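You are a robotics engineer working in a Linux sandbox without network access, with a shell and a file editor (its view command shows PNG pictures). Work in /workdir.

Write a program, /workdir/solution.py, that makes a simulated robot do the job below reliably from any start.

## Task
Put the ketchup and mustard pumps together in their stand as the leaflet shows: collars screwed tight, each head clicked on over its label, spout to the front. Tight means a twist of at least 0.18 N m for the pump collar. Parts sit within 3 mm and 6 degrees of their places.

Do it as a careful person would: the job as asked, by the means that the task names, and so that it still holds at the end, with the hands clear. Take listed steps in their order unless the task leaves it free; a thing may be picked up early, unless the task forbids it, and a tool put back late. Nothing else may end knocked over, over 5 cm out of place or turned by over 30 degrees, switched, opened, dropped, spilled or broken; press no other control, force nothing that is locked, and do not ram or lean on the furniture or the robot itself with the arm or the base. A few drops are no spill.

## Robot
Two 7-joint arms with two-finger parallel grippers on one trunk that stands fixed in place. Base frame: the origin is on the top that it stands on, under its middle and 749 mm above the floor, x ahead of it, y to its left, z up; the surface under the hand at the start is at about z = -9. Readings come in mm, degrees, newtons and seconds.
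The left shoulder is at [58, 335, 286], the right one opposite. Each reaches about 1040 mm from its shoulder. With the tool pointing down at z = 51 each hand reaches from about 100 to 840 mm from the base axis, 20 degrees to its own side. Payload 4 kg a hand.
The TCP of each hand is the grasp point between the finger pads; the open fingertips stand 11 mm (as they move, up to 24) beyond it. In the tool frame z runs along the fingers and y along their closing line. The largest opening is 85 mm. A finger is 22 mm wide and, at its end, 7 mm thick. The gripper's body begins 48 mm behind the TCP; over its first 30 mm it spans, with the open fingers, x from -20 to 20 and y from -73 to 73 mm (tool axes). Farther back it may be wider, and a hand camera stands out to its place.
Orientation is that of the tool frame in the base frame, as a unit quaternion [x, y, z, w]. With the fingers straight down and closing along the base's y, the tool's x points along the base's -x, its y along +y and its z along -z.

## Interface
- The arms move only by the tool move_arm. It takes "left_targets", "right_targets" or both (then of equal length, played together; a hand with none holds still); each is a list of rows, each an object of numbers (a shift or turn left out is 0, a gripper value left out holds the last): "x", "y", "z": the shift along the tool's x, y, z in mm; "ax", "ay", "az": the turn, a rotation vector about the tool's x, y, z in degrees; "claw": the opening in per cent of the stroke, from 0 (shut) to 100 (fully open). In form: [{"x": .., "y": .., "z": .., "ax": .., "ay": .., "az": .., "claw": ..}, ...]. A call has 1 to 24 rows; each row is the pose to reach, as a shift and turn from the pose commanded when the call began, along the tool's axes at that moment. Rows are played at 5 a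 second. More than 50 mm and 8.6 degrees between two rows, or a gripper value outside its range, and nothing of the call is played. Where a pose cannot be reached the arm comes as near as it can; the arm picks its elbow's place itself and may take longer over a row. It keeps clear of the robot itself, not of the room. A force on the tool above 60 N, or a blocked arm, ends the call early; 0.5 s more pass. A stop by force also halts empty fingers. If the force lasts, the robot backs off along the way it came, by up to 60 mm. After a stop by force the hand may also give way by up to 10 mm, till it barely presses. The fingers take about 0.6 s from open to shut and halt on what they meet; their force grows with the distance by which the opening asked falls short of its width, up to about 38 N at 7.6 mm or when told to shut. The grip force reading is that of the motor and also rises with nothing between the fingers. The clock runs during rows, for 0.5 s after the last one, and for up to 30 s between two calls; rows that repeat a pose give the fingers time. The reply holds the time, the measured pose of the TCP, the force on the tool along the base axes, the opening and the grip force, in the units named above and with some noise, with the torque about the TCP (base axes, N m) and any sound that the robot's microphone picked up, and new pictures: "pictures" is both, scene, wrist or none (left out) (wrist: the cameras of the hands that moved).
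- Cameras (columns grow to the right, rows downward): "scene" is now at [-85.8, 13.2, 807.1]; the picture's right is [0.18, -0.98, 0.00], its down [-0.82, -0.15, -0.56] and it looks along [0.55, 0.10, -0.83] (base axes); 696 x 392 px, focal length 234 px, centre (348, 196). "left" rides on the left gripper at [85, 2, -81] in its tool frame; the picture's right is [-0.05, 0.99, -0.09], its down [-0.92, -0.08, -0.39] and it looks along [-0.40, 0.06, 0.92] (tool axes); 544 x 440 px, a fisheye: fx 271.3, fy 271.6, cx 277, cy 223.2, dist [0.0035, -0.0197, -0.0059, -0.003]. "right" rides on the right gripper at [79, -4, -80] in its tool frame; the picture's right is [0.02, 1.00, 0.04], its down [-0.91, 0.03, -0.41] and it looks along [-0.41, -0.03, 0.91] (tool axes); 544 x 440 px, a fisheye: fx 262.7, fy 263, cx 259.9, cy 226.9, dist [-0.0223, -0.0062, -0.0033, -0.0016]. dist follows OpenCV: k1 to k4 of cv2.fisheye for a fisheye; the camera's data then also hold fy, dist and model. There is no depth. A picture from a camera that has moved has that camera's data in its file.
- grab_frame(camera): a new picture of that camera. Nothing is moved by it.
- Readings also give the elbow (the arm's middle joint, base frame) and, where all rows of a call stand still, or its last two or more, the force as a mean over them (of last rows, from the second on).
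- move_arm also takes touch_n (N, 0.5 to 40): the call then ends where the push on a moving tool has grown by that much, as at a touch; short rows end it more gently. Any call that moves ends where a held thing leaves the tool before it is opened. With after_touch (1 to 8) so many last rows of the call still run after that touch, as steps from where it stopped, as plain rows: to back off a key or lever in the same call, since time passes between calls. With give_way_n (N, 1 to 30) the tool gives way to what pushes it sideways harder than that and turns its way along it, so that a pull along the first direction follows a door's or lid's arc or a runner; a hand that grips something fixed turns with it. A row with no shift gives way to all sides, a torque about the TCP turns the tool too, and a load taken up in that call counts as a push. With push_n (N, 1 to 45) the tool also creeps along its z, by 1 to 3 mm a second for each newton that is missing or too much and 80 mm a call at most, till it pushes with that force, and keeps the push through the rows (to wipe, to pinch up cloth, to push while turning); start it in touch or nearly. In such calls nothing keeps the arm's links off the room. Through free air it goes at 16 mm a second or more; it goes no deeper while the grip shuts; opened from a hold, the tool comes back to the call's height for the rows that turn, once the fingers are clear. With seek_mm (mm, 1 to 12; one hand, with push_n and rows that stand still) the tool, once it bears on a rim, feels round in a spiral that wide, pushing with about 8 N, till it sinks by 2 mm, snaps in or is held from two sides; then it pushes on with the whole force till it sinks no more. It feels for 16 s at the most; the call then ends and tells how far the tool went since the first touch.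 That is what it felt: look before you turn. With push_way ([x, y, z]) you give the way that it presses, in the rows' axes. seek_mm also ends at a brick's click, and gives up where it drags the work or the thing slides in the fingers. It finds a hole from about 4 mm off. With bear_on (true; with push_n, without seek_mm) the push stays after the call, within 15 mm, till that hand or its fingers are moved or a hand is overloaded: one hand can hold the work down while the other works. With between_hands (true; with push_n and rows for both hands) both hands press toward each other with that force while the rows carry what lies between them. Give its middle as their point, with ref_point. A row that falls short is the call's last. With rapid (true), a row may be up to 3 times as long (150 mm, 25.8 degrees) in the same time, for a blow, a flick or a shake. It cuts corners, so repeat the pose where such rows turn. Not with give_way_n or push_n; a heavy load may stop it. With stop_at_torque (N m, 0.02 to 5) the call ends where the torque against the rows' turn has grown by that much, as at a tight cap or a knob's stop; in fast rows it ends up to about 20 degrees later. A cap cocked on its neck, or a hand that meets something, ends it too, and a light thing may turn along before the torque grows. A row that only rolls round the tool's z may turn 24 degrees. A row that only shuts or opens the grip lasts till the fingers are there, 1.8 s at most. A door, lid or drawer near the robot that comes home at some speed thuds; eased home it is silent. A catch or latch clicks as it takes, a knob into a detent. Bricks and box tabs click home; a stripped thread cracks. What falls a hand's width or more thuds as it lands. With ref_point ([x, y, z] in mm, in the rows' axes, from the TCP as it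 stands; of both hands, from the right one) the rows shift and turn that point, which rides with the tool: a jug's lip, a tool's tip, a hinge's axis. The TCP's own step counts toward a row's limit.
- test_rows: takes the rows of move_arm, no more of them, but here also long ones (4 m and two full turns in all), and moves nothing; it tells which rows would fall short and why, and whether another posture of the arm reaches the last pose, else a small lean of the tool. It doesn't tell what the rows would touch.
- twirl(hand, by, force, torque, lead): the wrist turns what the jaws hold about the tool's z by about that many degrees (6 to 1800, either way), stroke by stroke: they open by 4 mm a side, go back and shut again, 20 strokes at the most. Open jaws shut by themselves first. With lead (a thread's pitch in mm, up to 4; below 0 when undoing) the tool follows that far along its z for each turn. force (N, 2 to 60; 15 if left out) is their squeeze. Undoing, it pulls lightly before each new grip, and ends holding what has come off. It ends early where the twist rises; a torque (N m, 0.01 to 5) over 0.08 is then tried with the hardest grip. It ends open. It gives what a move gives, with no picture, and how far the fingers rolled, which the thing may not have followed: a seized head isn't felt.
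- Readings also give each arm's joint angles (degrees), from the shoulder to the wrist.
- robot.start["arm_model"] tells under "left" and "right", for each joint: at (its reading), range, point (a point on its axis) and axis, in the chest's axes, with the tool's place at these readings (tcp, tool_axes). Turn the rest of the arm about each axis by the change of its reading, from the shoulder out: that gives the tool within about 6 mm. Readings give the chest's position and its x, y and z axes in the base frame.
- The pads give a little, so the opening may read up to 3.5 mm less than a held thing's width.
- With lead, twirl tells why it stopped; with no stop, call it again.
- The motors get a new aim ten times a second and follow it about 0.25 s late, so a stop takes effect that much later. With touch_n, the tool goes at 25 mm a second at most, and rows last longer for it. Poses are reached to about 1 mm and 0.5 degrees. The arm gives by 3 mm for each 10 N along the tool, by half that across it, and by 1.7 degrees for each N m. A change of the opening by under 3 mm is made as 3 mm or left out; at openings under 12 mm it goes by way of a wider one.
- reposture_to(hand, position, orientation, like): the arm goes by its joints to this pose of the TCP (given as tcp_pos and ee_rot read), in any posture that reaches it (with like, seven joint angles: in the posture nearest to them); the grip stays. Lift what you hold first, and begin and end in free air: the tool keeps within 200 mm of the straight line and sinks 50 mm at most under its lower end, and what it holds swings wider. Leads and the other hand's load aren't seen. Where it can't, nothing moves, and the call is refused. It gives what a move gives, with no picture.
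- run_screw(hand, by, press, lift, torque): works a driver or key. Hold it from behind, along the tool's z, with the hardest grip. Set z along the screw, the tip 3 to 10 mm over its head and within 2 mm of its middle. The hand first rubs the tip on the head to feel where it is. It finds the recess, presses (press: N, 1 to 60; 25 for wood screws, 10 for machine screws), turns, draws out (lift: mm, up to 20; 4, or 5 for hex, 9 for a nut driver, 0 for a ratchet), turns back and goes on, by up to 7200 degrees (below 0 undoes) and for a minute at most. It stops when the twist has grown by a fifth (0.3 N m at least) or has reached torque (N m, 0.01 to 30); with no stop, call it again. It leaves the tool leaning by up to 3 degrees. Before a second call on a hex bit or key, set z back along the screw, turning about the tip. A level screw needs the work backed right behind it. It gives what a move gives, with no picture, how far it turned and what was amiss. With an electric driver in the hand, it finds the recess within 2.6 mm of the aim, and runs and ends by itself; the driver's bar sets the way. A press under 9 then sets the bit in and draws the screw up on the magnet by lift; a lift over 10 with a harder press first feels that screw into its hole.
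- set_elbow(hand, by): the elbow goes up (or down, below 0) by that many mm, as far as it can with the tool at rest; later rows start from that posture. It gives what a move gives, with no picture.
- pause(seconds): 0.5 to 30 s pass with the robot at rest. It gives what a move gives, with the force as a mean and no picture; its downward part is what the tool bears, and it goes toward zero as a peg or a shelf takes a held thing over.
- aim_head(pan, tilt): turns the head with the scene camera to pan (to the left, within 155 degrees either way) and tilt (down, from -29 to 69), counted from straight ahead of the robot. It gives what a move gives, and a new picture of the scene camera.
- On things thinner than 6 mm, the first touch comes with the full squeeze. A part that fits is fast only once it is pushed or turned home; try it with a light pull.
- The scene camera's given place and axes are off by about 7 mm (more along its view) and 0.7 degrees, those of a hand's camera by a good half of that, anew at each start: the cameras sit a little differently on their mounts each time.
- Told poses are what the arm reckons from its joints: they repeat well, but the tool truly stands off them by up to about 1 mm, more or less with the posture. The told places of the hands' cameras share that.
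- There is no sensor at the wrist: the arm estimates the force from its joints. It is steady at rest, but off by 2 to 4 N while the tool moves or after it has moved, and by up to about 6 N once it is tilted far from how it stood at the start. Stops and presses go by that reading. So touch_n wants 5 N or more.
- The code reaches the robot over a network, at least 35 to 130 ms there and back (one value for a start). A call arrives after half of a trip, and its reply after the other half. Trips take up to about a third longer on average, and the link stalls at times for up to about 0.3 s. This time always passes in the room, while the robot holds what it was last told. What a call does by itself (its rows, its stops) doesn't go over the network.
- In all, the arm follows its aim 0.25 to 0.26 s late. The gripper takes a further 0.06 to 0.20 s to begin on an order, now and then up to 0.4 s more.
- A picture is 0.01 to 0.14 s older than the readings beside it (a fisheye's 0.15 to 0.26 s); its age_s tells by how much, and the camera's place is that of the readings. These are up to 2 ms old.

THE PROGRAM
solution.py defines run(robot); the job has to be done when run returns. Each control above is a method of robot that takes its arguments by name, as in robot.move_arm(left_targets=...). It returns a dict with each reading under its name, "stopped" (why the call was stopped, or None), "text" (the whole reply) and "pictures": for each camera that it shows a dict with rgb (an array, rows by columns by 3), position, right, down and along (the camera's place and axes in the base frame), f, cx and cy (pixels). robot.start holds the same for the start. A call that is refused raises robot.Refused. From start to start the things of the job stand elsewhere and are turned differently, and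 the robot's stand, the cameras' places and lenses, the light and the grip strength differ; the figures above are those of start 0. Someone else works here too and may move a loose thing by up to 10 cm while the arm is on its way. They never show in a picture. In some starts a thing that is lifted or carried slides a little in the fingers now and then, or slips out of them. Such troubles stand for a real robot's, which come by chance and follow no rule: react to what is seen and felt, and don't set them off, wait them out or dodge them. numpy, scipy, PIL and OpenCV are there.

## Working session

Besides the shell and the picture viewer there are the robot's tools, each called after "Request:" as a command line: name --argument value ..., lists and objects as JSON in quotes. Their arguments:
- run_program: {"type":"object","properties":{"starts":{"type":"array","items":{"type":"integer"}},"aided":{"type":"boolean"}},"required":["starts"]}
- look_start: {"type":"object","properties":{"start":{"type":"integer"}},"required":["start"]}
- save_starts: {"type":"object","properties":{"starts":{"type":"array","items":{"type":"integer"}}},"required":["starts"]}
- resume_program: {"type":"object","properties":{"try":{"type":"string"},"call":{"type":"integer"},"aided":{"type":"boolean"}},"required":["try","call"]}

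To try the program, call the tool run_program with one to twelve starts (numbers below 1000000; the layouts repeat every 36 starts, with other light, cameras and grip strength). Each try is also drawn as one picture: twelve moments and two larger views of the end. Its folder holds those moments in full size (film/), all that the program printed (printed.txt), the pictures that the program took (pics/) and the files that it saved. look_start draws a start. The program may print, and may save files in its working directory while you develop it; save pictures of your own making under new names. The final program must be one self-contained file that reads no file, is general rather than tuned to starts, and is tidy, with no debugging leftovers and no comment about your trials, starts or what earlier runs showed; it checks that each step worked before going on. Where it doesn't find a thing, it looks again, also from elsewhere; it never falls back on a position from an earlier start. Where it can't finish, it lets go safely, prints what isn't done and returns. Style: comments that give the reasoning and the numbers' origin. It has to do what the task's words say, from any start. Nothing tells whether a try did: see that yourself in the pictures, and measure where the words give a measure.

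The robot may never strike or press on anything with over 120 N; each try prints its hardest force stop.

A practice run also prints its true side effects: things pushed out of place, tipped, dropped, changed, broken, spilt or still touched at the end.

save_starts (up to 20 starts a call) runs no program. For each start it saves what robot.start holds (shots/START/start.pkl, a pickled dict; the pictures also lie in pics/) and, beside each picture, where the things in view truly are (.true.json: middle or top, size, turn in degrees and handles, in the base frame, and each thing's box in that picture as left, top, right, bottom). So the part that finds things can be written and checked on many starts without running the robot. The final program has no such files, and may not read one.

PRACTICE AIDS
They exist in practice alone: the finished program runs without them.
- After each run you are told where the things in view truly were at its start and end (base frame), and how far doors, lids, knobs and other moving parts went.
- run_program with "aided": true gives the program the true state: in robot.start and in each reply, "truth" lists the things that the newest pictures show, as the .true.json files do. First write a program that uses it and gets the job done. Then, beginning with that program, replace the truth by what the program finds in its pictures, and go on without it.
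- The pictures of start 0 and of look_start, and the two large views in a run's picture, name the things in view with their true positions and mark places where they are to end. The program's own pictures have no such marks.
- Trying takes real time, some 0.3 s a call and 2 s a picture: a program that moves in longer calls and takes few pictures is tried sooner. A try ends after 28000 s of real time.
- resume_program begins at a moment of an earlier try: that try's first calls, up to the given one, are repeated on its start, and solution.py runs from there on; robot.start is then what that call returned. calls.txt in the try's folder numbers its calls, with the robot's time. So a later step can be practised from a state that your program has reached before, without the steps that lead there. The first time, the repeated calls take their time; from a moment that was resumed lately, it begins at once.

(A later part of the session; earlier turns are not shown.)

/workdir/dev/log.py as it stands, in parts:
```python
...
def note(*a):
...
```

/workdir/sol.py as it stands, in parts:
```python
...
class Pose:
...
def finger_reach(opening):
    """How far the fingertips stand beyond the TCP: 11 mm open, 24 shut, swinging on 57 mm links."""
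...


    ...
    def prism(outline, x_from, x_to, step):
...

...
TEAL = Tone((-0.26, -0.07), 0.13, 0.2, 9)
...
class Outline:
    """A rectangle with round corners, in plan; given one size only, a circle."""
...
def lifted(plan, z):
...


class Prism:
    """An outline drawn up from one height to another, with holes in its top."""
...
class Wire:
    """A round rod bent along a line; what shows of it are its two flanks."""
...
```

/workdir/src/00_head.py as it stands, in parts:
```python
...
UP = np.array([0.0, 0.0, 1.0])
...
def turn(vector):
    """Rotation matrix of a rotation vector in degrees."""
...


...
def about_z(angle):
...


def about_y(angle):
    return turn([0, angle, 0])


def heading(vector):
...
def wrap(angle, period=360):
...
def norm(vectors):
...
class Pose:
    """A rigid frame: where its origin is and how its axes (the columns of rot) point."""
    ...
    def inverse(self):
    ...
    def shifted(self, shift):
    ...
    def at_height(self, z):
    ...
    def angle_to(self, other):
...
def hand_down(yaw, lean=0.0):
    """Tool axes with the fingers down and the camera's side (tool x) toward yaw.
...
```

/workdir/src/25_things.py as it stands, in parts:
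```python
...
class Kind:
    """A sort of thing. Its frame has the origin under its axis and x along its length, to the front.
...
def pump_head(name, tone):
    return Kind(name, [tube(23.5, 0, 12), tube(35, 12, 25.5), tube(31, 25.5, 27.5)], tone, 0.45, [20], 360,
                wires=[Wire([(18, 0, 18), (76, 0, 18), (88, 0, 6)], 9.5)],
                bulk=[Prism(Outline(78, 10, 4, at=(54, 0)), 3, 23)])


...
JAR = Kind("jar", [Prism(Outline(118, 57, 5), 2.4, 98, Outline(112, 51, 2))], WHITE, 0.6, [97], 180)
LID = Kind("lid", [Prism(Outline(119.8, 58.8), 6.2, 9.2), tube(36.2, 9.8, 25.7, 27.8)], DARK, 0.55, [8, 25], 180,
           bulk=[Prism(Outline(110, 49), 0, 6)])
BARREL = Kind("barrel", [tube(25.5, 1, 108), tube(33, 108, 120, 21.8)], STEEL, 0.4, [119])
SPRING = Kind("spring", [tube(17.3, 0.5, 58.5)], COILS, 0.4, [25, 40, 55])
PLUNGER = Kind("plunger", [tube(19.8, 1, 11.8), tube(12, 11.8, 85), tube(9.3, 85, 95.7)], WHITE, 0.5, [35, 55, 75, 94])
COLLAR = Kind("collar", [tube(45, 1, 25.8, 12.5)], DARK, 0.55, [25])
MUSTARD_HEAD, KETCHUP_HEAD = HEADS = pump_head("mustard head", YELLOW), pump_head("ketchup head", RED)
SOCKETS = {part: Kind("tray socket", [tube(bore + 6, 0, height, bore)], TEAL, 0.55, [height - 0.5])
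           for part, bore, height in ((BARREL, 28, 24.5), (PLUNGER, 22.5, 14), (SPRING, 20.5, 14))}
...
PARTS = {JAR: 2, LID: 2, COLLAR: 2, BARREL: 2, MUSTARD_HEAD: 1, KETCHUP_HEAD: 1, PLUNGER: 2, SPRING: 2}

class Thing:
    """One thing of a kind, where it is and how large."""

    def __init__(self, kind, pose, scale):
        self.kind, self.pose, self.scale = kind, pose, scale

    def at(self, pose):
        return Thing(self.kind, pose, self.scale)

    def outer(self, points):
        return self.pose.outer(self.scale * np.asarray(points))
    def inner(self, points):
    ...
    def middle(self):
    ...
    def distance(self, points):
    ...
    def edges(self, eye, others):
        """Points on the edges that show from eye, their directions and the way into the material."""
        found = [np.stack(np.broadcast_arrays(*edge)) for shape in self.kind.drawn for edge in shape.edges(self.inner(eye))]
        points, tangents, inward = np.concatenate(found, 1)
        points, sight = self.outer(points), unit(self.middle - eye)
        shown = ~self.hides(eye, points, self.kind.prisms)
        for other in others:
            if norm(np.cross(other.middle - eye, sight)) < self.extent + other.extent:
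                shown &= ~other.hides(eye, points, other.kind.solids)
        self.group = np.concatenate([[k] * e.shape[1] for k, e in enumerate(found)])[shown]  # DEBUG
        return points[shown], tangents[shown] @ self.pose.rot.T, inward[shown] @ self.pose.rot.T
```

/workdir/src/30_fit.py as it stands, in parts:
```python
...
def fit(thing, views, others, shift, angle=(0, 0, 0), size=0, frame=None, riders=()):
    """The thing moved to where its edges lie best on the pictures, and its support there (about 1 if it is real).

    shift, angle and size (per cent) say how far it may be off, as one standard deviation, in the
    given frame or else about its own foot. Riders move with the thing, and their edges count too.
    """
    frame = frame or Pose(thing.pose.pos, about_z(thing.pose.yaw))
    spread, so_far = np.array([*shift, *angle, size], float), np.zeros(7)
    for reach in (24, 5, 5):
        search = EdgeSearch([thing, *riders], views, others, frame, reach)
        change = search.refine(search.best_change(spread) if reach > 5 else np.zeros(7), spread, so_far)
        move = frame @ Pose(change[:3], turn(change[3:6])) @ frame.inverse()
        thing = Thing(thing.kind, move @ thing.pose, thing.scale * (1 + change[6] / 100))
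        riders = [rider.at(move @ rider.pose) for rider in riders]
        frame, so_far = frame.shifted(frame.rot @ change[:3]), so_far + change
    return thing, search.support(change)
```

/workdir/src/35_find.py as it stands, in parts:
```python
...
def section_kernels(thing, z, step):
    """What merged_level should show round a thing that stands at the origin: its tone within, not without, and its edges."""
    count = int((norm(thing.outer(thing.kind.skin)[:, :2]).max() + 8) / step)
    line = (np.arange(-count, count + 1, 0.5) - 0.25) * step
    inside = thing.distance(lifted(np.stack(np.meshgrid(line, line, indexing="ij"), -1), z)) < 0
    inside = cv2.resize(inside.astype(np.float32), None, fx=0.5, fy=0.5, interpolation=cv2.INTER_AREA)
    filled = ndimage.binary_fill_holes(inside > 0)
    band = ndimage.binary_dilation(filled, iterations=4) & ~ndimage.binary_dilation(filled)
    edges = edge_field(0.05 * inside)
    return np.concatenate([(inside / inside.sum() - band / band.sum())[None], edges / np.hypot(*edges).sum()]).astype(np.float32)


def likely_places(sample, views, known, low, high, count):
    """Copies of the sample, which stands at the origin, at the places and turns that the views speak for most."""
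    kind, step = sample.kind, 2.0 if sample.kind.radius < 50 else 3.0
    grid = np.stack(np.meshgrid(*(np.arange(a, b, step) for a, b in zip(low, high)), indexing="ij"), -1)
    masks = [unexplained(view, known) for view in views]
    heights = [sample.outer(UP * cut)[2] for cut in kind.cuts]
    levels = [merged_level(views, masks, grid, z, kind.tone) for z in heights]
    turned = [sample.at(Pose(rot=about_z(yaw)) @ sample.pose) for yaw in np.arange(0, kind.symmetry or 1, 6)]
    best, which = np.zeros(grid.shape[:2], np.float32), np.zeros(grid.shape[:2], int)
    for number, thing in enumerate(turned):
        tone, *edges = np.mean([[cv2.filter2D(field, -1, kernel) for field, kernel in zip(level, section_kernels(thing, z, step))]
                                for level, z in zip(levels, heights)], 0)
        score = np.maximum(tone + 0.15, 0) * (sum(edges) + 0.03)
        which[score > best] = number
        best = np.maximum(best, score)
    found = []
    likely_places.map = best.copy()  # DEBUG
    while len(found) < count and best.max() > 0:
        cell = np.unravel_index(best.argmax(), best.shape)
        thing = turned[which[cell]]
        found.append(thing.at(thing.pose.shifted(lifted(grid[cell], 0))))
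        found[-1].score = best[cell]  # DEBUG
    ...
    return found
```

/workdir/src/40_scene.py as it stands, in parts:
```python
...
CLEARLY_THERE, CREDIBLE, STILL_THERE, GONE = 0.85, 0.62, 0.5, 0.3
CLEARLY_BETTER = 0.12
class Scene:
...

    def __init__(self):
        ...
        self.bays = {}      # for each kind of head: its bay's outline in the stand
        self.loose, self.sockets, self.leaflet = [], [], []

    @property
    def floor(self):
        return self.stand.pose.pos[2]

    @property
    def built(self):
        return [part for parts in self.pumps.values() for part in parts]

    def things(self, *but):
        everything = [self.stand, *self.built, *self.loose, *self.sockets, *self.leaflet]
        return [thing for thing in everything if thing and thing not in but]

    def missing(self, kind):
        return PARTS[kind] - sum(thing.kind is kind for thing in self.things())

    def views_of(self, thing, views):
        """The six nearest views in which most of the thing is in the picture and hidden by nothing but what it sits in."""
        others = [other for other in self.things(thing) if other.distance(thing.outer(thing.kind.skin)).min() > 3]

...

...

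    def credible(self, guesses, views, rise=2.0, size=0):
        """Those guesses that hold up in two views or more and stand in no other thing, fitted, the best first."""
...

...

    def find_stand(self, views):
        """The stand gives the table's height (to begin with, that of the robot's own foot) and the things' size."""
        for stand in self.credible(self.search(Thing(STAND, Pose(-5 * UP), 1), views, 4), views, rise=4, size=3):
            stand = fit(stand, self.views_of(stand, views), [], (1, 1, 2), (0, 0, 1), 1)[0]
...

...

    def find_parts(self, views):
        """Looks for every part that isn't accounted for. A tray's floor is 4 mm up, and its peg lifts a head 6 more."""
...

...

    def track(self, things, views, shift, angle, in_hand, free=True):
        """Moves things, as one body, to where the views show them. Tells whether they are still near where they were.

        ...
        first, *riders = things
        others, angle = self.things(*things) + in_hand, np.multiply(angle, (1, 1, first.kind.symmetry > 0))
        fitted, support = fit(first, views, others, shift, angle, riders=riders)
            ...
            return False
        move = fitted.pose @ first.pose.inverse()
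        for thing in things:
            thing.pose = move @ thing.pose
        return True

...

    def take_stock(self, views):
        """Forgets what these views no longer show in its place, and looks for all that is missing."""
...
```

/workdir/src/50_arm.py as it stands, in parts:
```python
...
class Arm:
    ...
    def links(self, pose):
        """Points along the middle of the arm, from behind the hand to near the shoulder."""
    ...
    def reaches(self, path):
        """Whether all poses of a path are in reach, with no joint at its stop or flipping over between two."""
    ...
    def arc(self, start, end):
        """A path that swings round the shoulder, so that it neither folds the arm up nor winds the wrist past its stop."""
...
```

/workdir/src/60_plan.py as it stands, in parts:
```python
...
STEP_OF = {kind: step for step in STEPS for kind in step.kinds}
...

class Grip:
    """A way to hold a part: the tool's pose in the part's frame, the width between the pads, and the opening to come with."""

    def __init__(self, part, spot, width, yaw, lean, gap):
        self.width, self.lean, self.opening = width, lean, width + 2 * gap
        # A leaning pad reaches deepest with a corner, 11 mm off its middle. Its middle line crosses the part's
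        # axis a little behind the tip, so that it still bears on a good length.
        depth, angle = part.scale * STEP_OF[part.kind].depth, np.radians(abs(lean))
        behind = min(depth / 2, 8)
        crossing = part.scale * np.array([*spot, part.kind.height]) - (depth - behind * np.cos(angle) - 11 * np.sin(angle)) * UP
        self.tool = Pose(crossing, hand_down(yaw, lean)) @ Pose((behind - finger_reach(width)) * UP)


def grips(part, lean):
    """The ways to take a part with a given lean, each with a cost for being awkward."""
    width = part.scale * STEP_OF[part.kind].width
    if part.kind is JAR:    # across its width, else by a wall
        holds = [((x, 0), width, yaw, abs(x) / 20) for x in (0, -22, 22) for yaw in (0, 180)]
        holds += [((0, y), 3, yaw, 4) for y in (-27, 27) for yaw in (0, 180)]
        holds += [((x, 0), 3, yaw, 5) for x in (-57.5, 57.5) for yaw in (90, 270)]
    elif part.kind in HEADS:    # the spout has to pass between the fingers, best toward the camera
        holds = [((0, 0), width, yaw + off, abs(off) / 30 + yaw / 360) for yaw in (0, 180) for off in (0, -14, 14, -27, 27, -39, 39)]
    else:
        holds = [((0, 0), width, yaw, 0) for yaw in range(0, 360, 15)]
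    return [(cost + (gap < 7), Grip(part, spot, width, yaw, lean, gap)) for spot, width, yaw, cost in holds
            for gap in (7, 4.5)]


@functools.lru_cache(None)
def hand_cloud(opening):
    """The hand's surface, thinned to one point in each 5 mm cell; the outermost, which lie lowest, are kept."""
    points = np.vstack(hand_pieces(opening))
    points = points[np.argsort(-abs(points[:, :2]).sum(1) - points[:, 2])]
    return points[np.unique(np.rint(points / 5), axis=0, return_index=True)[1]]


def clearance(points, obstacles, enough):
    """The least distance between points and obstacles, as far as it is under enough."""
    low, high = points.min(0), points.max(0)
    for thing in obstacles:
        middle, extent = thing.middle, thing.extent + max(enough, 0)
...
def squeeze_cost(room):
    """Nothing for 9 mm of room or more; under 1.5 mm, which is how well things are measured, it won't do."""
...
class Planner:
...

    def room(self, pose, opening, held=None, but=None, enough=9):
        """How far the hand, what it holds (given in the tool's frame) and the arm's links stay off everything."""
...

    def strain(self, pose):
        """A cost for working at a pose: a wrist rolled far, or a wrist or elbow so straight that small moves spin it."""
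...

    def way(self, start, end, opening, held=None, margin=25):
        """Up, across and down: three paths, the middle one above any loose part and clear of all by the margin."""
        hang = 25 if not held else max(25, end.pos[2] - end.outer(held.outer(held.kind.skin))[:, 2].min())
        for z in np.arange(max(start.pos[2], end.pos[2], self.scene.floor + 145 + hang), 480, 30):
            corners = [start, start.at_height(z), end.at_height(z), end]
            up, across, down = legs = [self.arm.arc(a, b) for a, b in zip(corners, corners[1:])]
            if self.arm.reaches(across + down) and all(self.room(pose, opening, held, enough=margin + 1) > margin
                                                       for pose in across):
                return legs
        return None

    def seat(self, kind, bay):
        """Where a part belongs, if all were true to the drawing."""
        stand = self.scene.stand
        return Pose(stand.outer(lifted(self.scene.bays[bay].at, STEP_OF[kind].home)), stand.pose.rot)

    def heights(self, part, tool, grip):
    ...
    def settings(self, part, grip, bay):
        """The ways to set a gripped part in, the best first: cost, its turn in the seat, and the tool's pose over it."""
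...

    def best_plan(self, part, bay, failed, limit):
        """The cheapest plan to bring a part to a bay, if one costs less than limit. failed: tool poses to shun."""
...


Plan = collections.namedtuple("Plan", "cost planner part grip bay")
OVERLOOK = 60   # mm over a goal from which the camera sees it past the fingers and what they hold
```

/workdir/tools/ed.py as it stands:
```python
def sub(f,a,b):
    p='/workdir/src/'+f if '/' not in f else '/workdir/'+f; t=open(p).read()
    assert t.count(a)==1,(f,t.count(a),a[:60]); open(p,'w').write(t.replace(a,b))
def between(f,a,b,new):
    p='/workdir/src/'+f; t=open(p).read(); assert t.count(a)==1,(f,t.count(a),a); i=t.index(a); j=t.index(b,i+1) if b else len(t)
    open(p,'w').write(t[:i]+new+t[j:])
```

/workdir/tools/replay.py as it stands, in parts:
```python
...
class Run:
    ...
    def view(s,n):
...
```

View /workdir/m.png

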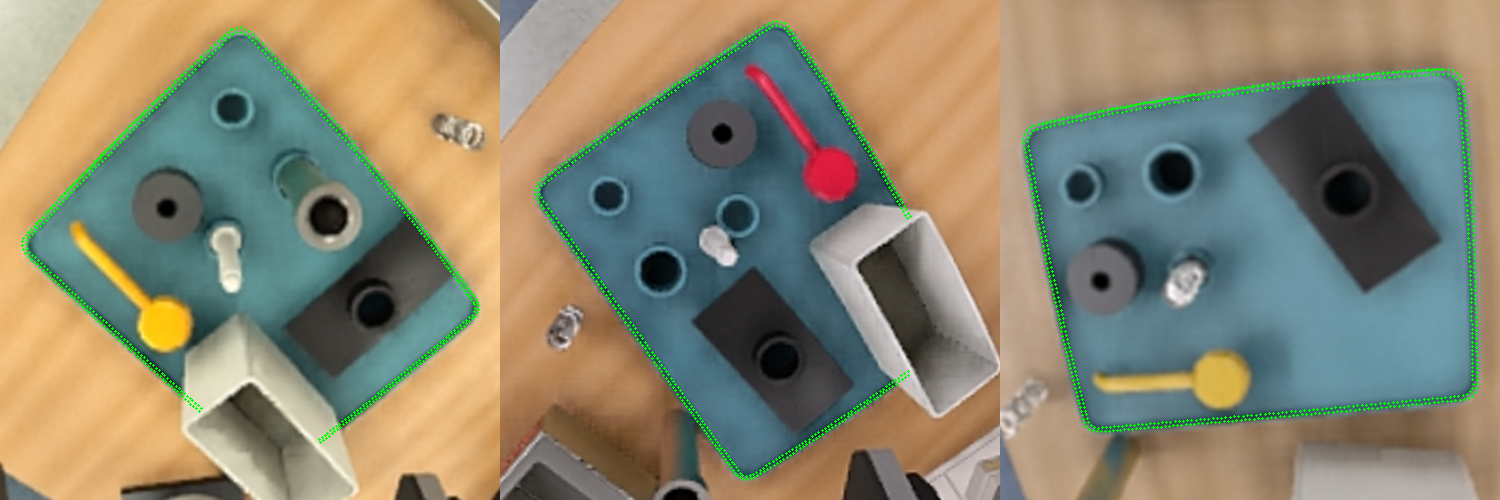

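```bash
cd /workdir/tools && python3 - <<'E'
from ed import *
sub('00_head.py','''def about_y(angle):''','''def about_x(angle):
    return turn([angle, 0, 0])


def about_y(angle):''')
sub('25_things.py','wires=[Wire([(18, 0, 18), (76, 0, 18), (88, 0, 6)], 9.5)]','wires=[Wire([(18, 0, 19), (76, 0, 19), (88, 0, 6)], 10)]')
sub('25_things.py','''SOCKETS = {''','''TRAY = Kind("tray", [Prism(Outline(274, 215, 10), 1, 8, Outline(265, 206, 6))], TEAL, 0.5, [7], 180)
TRAY_FLOOR = 4
SOCKETS = {''')
sub('25_things.py','''

class Thing:''','''
# The ways in which a part can rest on a level top, upright first: the height of its origin, and its turn.
RESTS = {kind: [Pose()] + [Pose(height * UP, rot) for height, rot in fallen] for kinds, fallen in [
    ([JAR], [(28.5, about_x(90)), (59, about_y(-90))]),
    ([LID], []),
    ([BARREL], [(12.7, about_y(-88))]),
    ([SPRING], [(9, about_y(-90))]),
    ([PLUNGER], [(10.6, about_y(-93))]),
    ([COLLAR], [(22.5, about_y(-90))]),
    (HEADS, [(15, about_y(6) @ about_x(77)), (15, about_y(6) @ about_x(-77)), (27.5, about_x(180))]),
] for kind in kinds}


class Thing:''')
sub('25_things.py','''    @property
    def extent(self):''','''    @property
    def skin(self):
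        return self.outer(self.kind.skin)

    @property
    def fallen(self):
        return self.pose.tilt > 45

    @property
    def turning(self):
        """How freely it may be turned about x, y and z, from 0 to 1. A head nods a little on its peg."""
        if self.pose.tilt > 1 + 7 * (self.kind in HEADS):
            return np.array([not self.fallen or self.kind.symmetry > 0, 1, 1], float)
        return np.array([0, 0.5 * (self.kind in HEADS), self.kind.symmetry > 0], float)

    @property
    def extent(self):''')
sub('25_things.py','''@ self.pose.rot.T, inward[shown] @ self.pose.rot.T
''','''@ self.pose.rot.T, inward[shown] @ self.pose.rot.T


def move_together(things, pose):
    """Puts the first of the things at a pose, and takes the others along."""
    move = pose @ things[0].pose.inverse()
    for thing in things:
        thing.pose = move @ thing.pose
''')
sub('30_fit.py','frame = frame or Pose(thing.pose.pos, about_z(thing.pose.yaw))','frame = frame or Pose(thing.middle, about_z(heading(thing.pose.rot[:, 1]) - 90))')
sub('30_fit.py','about its own foot','about its own middle')
sub('35_find.py','norm(thing.outer(thing.kind.skin)[:, :2])','norm(thing.skin[:, :2])')
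sub('35_find.py','''    heights = [sample.outer(UP * cut)[2] for cut in kind.cuts]
''','''    heights = [sample.outer(UP * cut)[2] for cut in kind.cuts]
    if sample.fallen:   # a round thing shows its outline at its middle, a box at its top
        heights = [sample.skin[:, 2].max() - 1 if kind is JAR else sample.middle[2]]
''')
sub('35_find.py','for yaw in np.arange(0, kind.symmetry or 1, 6)]','\n              for yaw in range(0, 360 if sample.fallen else kind.symmetry or 1, 6)]')
sub('35_find.py','@ sample.pose) \n','@ sample.pose)\n')

sub('40_scene.py','self.loose, self.sockets, self.leaflet = [], [], []','self.loose, self.trays, self.sockets, self.leaflet = [], [], [], []')
sub('40_scene.py','*self.loose, *self.sockets, *self.leaflet]','*self.loose, *self.trays, *self.sockets, *self.leaflet]')
sub('40_scene.py','''    def missing(''','''    def solid_things(self, *but):
        """The things in which no other part can stand."""
        return self.things(*self.trays, *self.sockets, *but)

    def missing(''')
sub('40_scene.py','if other.distance(thing.outer(thing.kind.skin)).min() > 3]','if other.distance(thing.skin).min() > 3]')
between('40_scene.py','    def credible','    def find_stand','''    def credible(self, guesses, views, rivals, rise=2.0, size=0, askew=0):
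        """Those guesses that hold up in two views or more and stand in no rival, fitted, the best first."""
        known, fits, found = self.things(), [], []
        for guess in guesses:
            showing = self.views_of(guess, views)
            if len(showing) >= 2:
                level = fit(guess, showing, known, (2, 2, rise), 3 * guess.turning, size)
                fits.append(level)
                if askew and GONE < level[1] < CLEARLY_THERE:   # it may rest on a rim or another part
                    tilted = fit(level[0], showing, known, (2, 2, 4), (askew, askew, 3))[0]
                    tilted, support = fit(tilted, showing, known, (1, 1, 2), (askew / 2, askew / 2, 1))
                    fits.append((tilted, support - CLEARLY_BETTER))
        note("credible", guesses and guesses[0].kind.name, [(t.middle.round(), round(t.pose.tilt), round(s, 2)) for t, s in fits if s > .5])  # DEBUG
        for thing, support in sorted(fits, key=lambda pair: -pair[1]):
            if support > CREDIBLE and all(other.distance(thing.skin).min() > -2 and norm(other.middle - thing.middle) > 15
                                          for other in rivals + found):
                found.append(thing)
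        return found

    def search(self, sample, views, count, but=()):
        eyes = np.array([view.camera.pos[:2] for view in views])
        sample = sample.at(sample.pose.shifted(sample.middle * (-1, -1, 0)))
        return likely_places(sample, views, self.solid_things(*but), eyes.min(0) - 250, eyes.max(0) + 250, count)

''')
sub('40_scene.py','views, 4), views, rise=4, size=3)','views, 4), views, [], rise=4, size=3)')
between('40_scene.py','    def find_parts','    def track','''    def resting(self, kind, rest, place):
        """A part that rests in one of its ways at a place, which is a level pose."""
        return Thing(kind, place @ Pose(self.stand.scale * rest.pos, rest.rot), self.stand.scale)

    def find_parts(self, views):
        """Looks for every part that isn't accounted for: first for all that stand level, then for any others."""
        place = Pose((self.floor + TRAY_FLOOR / 2) * UP)
        on_peg = Pose(4 * UP, about_y(3))   # a tray's peg lifts a head by 6 mm and tips it by 4 degrees
        level = [(kind, on_peg if kind in HEADS else Pose(), 0) for kind in PARTS]
        for kind, rest, askew in level + [(kind, rest, 8) for kind in PARTS for rest in RESTS[kind][::-1]]:
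            if self.missing(kind):
                guesses = self.search(self.resting(kind, rest, place), views, 10 if kind.radius < 15 else 5)
                found = self.credible(guesses, views, self.solid_things(), 4 if askew or kind in HEADS else 2, askew=askew)
                self.loose += found[:self.missing(kind)]

    def find_trays(self, views):
        """Rims and sockets are in the fingers' way. A socket with a part in it is hard to spot, so each part is tried."""
        tray = self.resting(TRAY, Pose(), Pose(self.floor * UP))
        self.trays += self.credible(self.search(tray, views, 3), views, self.trays, rise=1)
        for guest, kind in SOCKETS.items():
            sample = self.resting(kind, Pose(TRAY_FLOOR * UP), tray.pose)
            filled = [sample.at(sample.pose.shifted(part.pose.pos * (1, 1, 0))) for part in self.loose if part.kind is guest]
            self.sockets += self.credible(self.search(sample, views, 8) + filled, views, self.sockets, rise=1)

    def free_places(self):
        """Up to eight level places with much room round them. Between the things there is surely table."""
        corners = np.vstack([thing.skin[:, :2] for thing in self.things()]).astype(np.float32)
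        hull, lines = cv2.convexHull(corners), map(np.arange, corners.min(0), corners.max(0), (15, 15))
        grid = lifted(np.array([xy for xy in itertools.product(*lines) if cv2.pointPolygonTest(hull, xy, True) > 30]), self.floor)
        room = np.min([thing.distance(grid + 8 * UP) for thing in self.things()], 0)
        places = []
        while len(places) < 8 and room.max() > 25:
            spot = grid[room.argmax()]
            on_tray = any(TRAY.prisms[0].outline.distance(tray.inner(spot)) < 0 for tray in self.trays)
            places.append(spot + TRAY_FLOOR * on_tray * UP)
            room[norm(grid - spot) < 90] = 0
        return places

''')
sub('40_scene.py','''self.things(*things) + in_hand, np.multiply(angle, (1, 1, first.kind.symmetry > 0))''','''self.things(*things) + in_hand, angle * first.turning''')
sub('40_scene.py','''        move = fitted.pose @ first.pose.inverse()
        for thing in things:
            thing.pose = move @ thing.pose
''','''        move_together(things, fitted.pose)
''')
between('40_scene.py','    def take_stock',None,'''    def find_stand_again(self, views):
        """For a stand that was pushed aside with all in it; that won't have turned its front to the back."""
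        load, fits = [self.stand, *self.built], []
        for guess in self.search(self.stand.at(Pose(self.floor * UP)), views, 5, but=load):
            yaw = self.stand.pose.yaw + wrap(guess.pose.yaw - self.stand.pose.yaw, 180)
            stand, *riders = copies = [thing.at(thing.pose) for thing in load]
            move_together(copies, Pose(guess.pose.pos, about_z(yaw)))
            near = sorted(views, key=lambda view: norm(view.camera.pos - stand.middle))[:4]
            fits.append(fit(stand, near, self.things(*load), (3, 3, 0), (0, 0, 3), riders=riders))
        stand, support = max(fits, key=lambda pair: pair[1], default=(None, 0))
        if support > CREDIBLE:
            move_together(load, stand.pose)

    def take_stock(self, views):
        """Forgets what these views no longer show in its place, and looks for all that is missing."""
        if self.support(self.stand, views) < CREDIBLE:
            self.find_stand_again(views)
        for things, least in ((self.loose, CREDIBLE), (self.trays, STILL_THERE), (self.sockets, GONE)):
            things[:] = [thing for thing in things if self.support(thing, views) > least]
        self.find_parts(views)
        self.find_trays(views)
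''')

between('60_plan.py','class Grip:','@functools.lru_cache','''class Grip:
    """A way to hold a part: the tool's pose in the part's frame, the width between the pads, and the opening to come with."""

    def __init__(self, part, tips, width, gap):
        """tips: the tool's axes and the place midway between the fingertips, in the part's frame."""
        self.width, self.opening = width, width + 2 * gap
        # At a fallen part, the fingertips have to stay off what it lies on.
        corners = (part.pose @ tips).outer([(x, side * (self.opening / 2 + 7), 0) for x in (-11, 11) for side in (-1, 1)])
        lift = max(part.skin[:, 2].min() + 1.5 - corners[:, 2].min(), 0) if part.fallen else 0
        self.tool = tips.shifted(lift * UP @ part.pose.rot) @ Pose(-finger_reach(width) * UP)


def grip_at_top(part, spot, width, yaw, lean, gap):
    # A leaning pad reaches deepest with a corner, 11 mm off its middle. Its middle line crosses the part's
    # axis a little behind the tip, so that it still bears on a good length.
    depth, angle = part.scale * STEP_OF[part.kind].depth + 6 * part.fallen, np.radians(abs(lean))
    behind = min(depth / 2, 8)
    crossing = part.scale * np.array([*spot, part.kind.height]) - (depth - behind * np.cos(angle) - 11 * np.sin(angle)) * UP
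    return Grip(part, Pose(crossing, hand_down(yaw, lean)) @ Pose(behind * UP), width, gap)


LEANS = sorted(range(-56, 57, 8), key=abs)


def grips(part, lean):
    """The ways to hold a part for building it in, at a given lean to its axis, each with a cost for being awkward.

    A fallen part needs no others: a hand that leans by 45 degrees to take it leans as much when the part is upright.
    """
    width = part.scale * STEP_OF[part.kind].width
    if part.kind is JAR:    # across its width, else by a wall
        holds = [((x, 0), width, yaw, abs(x) / 20) for x in (0, -22, 22) for yaw in (0, 180)]
        holds += [((0, y), 3, yaw, 4) for y in (-27, 27) for yaw in (0, 180)]
        holds += [((x, 0), 3, yaw, 5) for x in (-57.5, 57.5) for yaw in (90, 270)]
    elif part.kind in HEADS:    # the spout has to pass between the fingers, best toward the camera
        holds = [((0, 0), width, yaw + off, abs(off) / 30 + yaw / 360) for yaw in (0, 180) for off in range(-39, 40, 13)]
    else:
        holds = [((0, 0), width, yaw, 0) for yaw in range(0, 360, 15)]
    return [(cost + (gap < 7) + abs(lean) / 16, grip_at_top(part, spot, width, yaw, lean, gap))
            for spot, width, yaw, cost in holds for gap in (7, 4.5)]


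def shifting_grips(part):
    """More ways to hold a part, good enough to move and turn it: a head by its spout, a fallen rod by its middle."""
    if part.kind in HEADS:
        spot, width = np.array([40, 0, 19]), 10
        rots = [about_x(roll) @ hand_down(yaw, lean) for roll in range(0, 360, 12) for yaw in (0, 180) for lean in (0, -20, 20)]
    elif part.fallen and not part.kind.symmetry:
        spot = part.kind.height / 2 * UP
        width = max(2 * prism.outline.radius for prism in part.kind.prisms if prism.bottom < spot[2] < prism.top)
        rots = [hand_down(yaw, lean + more) for yaw, lean in ((0, 90), (180, -90)) for more in (0, -20, 20)]
    else:
        return []
    return [(gap < 7, Grip(part, Pose(part.scale * spot, rot) @ Pose(7 * UP), part.scale * width, gap))
            for rot in rots for gap in (7, 3)]


''')
between('60_plan.py','    def room(','    def strain','''    def room(self, pose, opening, held=None, but=(), enough=9):
        """How far the hand, what it holds (given in the tool's frame) and the arm's links stay off everything."""
        obstacles, cloud = self.scene.things(*but) + self.robot_parts, hand_cloud(round(opening))
        over_table = pose.outer(cloud[cloud[:, 2] < -15])[:, 2].min() - self.scene.floor - TRAY_FLOOR   # all but the pads
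        if held:
            cloud = np.vstack([cloud, held.skin])
        # The links are 46 mm in radius, and the elbow may stray from where it is reckoned.
        return min(over_table, clearance(pose.outer(cloud), obstacles + [self.own_foot], enough),
                   clearance(self.arm.links(pose), obstacles, enough + 56) - 56)

''')
between('60_plan.py','    def way(','    def seat','''    def way(self, start, end, opening, held=None, margin=25):
        """Up, across and down: three paths, the middle one above any loose part and clear of all by the margin."""
        hang = 25 if not held else max(25, end.pos[2] - end.outer(held.skin)[:, 2].min())
        heights = np.arange(max(start.pos[2], end.pos[2], self.scene.floor + 145 + hang), 480, 30)
        for straighten, z in itertools.product((False, True), heights):
            corners = [start.at_height(z), end.at_height(z)]
            if straighten:  # a hand that leans far may not get round with its wrist
                corners[1:1] = [Pose(corner.pos, hand_down(corner.yaw)) for corner in corners]
            across = [pose for a, b in zip(corners, corners[1:]) for pose in self.arm.arc(a, b)]
            down = self.arm.arc(corners[-1], end)
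            if self.arm.reaches(across + down) and all(self.room(pose, opening, held, enough=margin + 1) > margin
                                                       for pose in across):
                return self.arm.arc(start, corners[0]), across, down
        return None

''')
between('60_plan.py','    def best_plan','Plan = coll','''    def pickups(self, part, choices, failed, limit, but=()):
        """Those of some grips, with their costs, that can be taken where the part is. failed: tool poses to shun."""
        for cost, grip in choices:
            tool = part.pose @ grip.tool
            lean, slope = 180 - tool.tilt, np.degrees(np.arcsin(abs(tool.rot[2, 1]) - 1e-9))
            if lean < 60:
                cost += lean / 16 + slope / 3 + self.strain(tool) + 6 * sum(
                    arm is self.arm and norm(tool.pos - pose.pos) < 25 and tool.angle_to(pose) < 25 for arm, pose in failed)
                if cost < limit() and part.distance(tool.outer(hand_cloud(round(grip.opening)))).min() > 1:
                    cost += squeeze_cost(self.room(tool, grip.opening, but=(part, *but)))
                    if cost < limit():
                        yield cost, grip

    def best_plan(self, part, bay, failed, limit):
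        """The cheapest plan to bring a part to a bay, if one costs less than limit."""
        best = None
        for lean in LEANS:
            choices = grips(part, lean) if abs(lean) / 8 < limit and not (part.fallen and part.kind in HEADS) else []
            choices.sort(key=lambda choice: choice[0] + self.strain(part.pose @ choice[1].tool))
            for cost, grip in self.pickups(part, choices, failed, lambda: limit):
                held, raised = part.at(grip.tool.inverse()), (part.pose @ grip.tool).shifted(FIRST_LIFT * UP)
                for more, _, over in self.settings(part, grip, bay)[:3]:
                    if cost + more < limit and self.way(raised, over, grip.width, held):
                        limit = cost + more
                        best = Plan(limit, self, part, grip, bay)
        return best

    def put_downs(self, held, grip):
        """Where a held part can be put down: as it would lie there and the tool's pose; the nearer upright, the sooner."""
        places = self.scene.free_places()
        for rest in RESTS[held.kind]:
            found = []
            for place, yaw in itertools.product(places, range(0, 360, 30)):
                part = self.scene.resting(held.kind, rest, Pose(place, about_z(yaw)))
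                part.pose = part.pose.shifted((place - part.skin.mean(0)) * (1, 1, 0))
                tool = part.pose @ held.pose.inverse()
                if tool.tilt > 120 and (cost := self.strain(tool)) < np.inf:
                    room = self.room(tool, grip.opening, held, enough=20)
                    found.append((cost + squeeze_cost(room) + (20 - room) / 10, part, tool))
            yield from (entry[1:] for entry in sorted(found, key=lambda entry: entry[0])[:30] if entry[0] < np.inf)


''')
sub('60_plan.py','OVERLOOK = 60','FIRST_LIFT = 32     # mm; out of the deepest socket\nOVERLOOK = 60')
E
cat ../src/70_job.py | sed -n '/def check_neighbours/,/def measure_pump/p' | head -5
```

```text
    def check_neighbours(self, part, views):
        """Someone may have moved what stood round the part, maybe into the hand's way."""
        for other in self.scene.loose:
            if other is not part and norm(other.middle - part.middle) < 190:
                support = self.scene.support(other, views)
```

```bash
cd /workdir && wc -l src/*.py && ls tools dev runs
```

```text
  108 src/00_head.py
   41 src/05_hand.py
   86 src/10_view.py
   94 src/15_calib.py
   89 src/20_shapes.py
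  125 src/25_things.py
  100 src/30_fit.py
   75 src/35_find.py
  202 src/40_scene.py
  154 src/50_arm.py
  223 src/60_plan.py
  361 src/70_job.py
 1658 total
dev:
log.py
survey0.py
survey1.py

runs:
002_start1
003_start1
004_start1
006_start1
007_start13
008_start13
009_start2
009_start5
009_start6
010_start36
010_start37
010_start39
010_start40
010_start43
010_start44
010_start45
010_start47
010_start48
010_start49
010_start50
010_start52
011_start72
011_start74
011_start75
011_start77
011_start79
011_start80
011_start82
011_start83
011_start87
011_start88
011_start89
011_start90
012_start1
012_start13
012_start2
012_start5
013_start5
014_start0
014_start13
014_start2
014_start3
014_start4
014_start5
014_start6
014_start7
015_start0
015_start4
015_start5
015_start7

tools:
build.sh
cam0.py
data.py
dims.py
ed.py
grouptest.py
lg.sh
lib0.py
mont.py
plantest.py
pr.sh
replay.py
slides.py
tab.py
```

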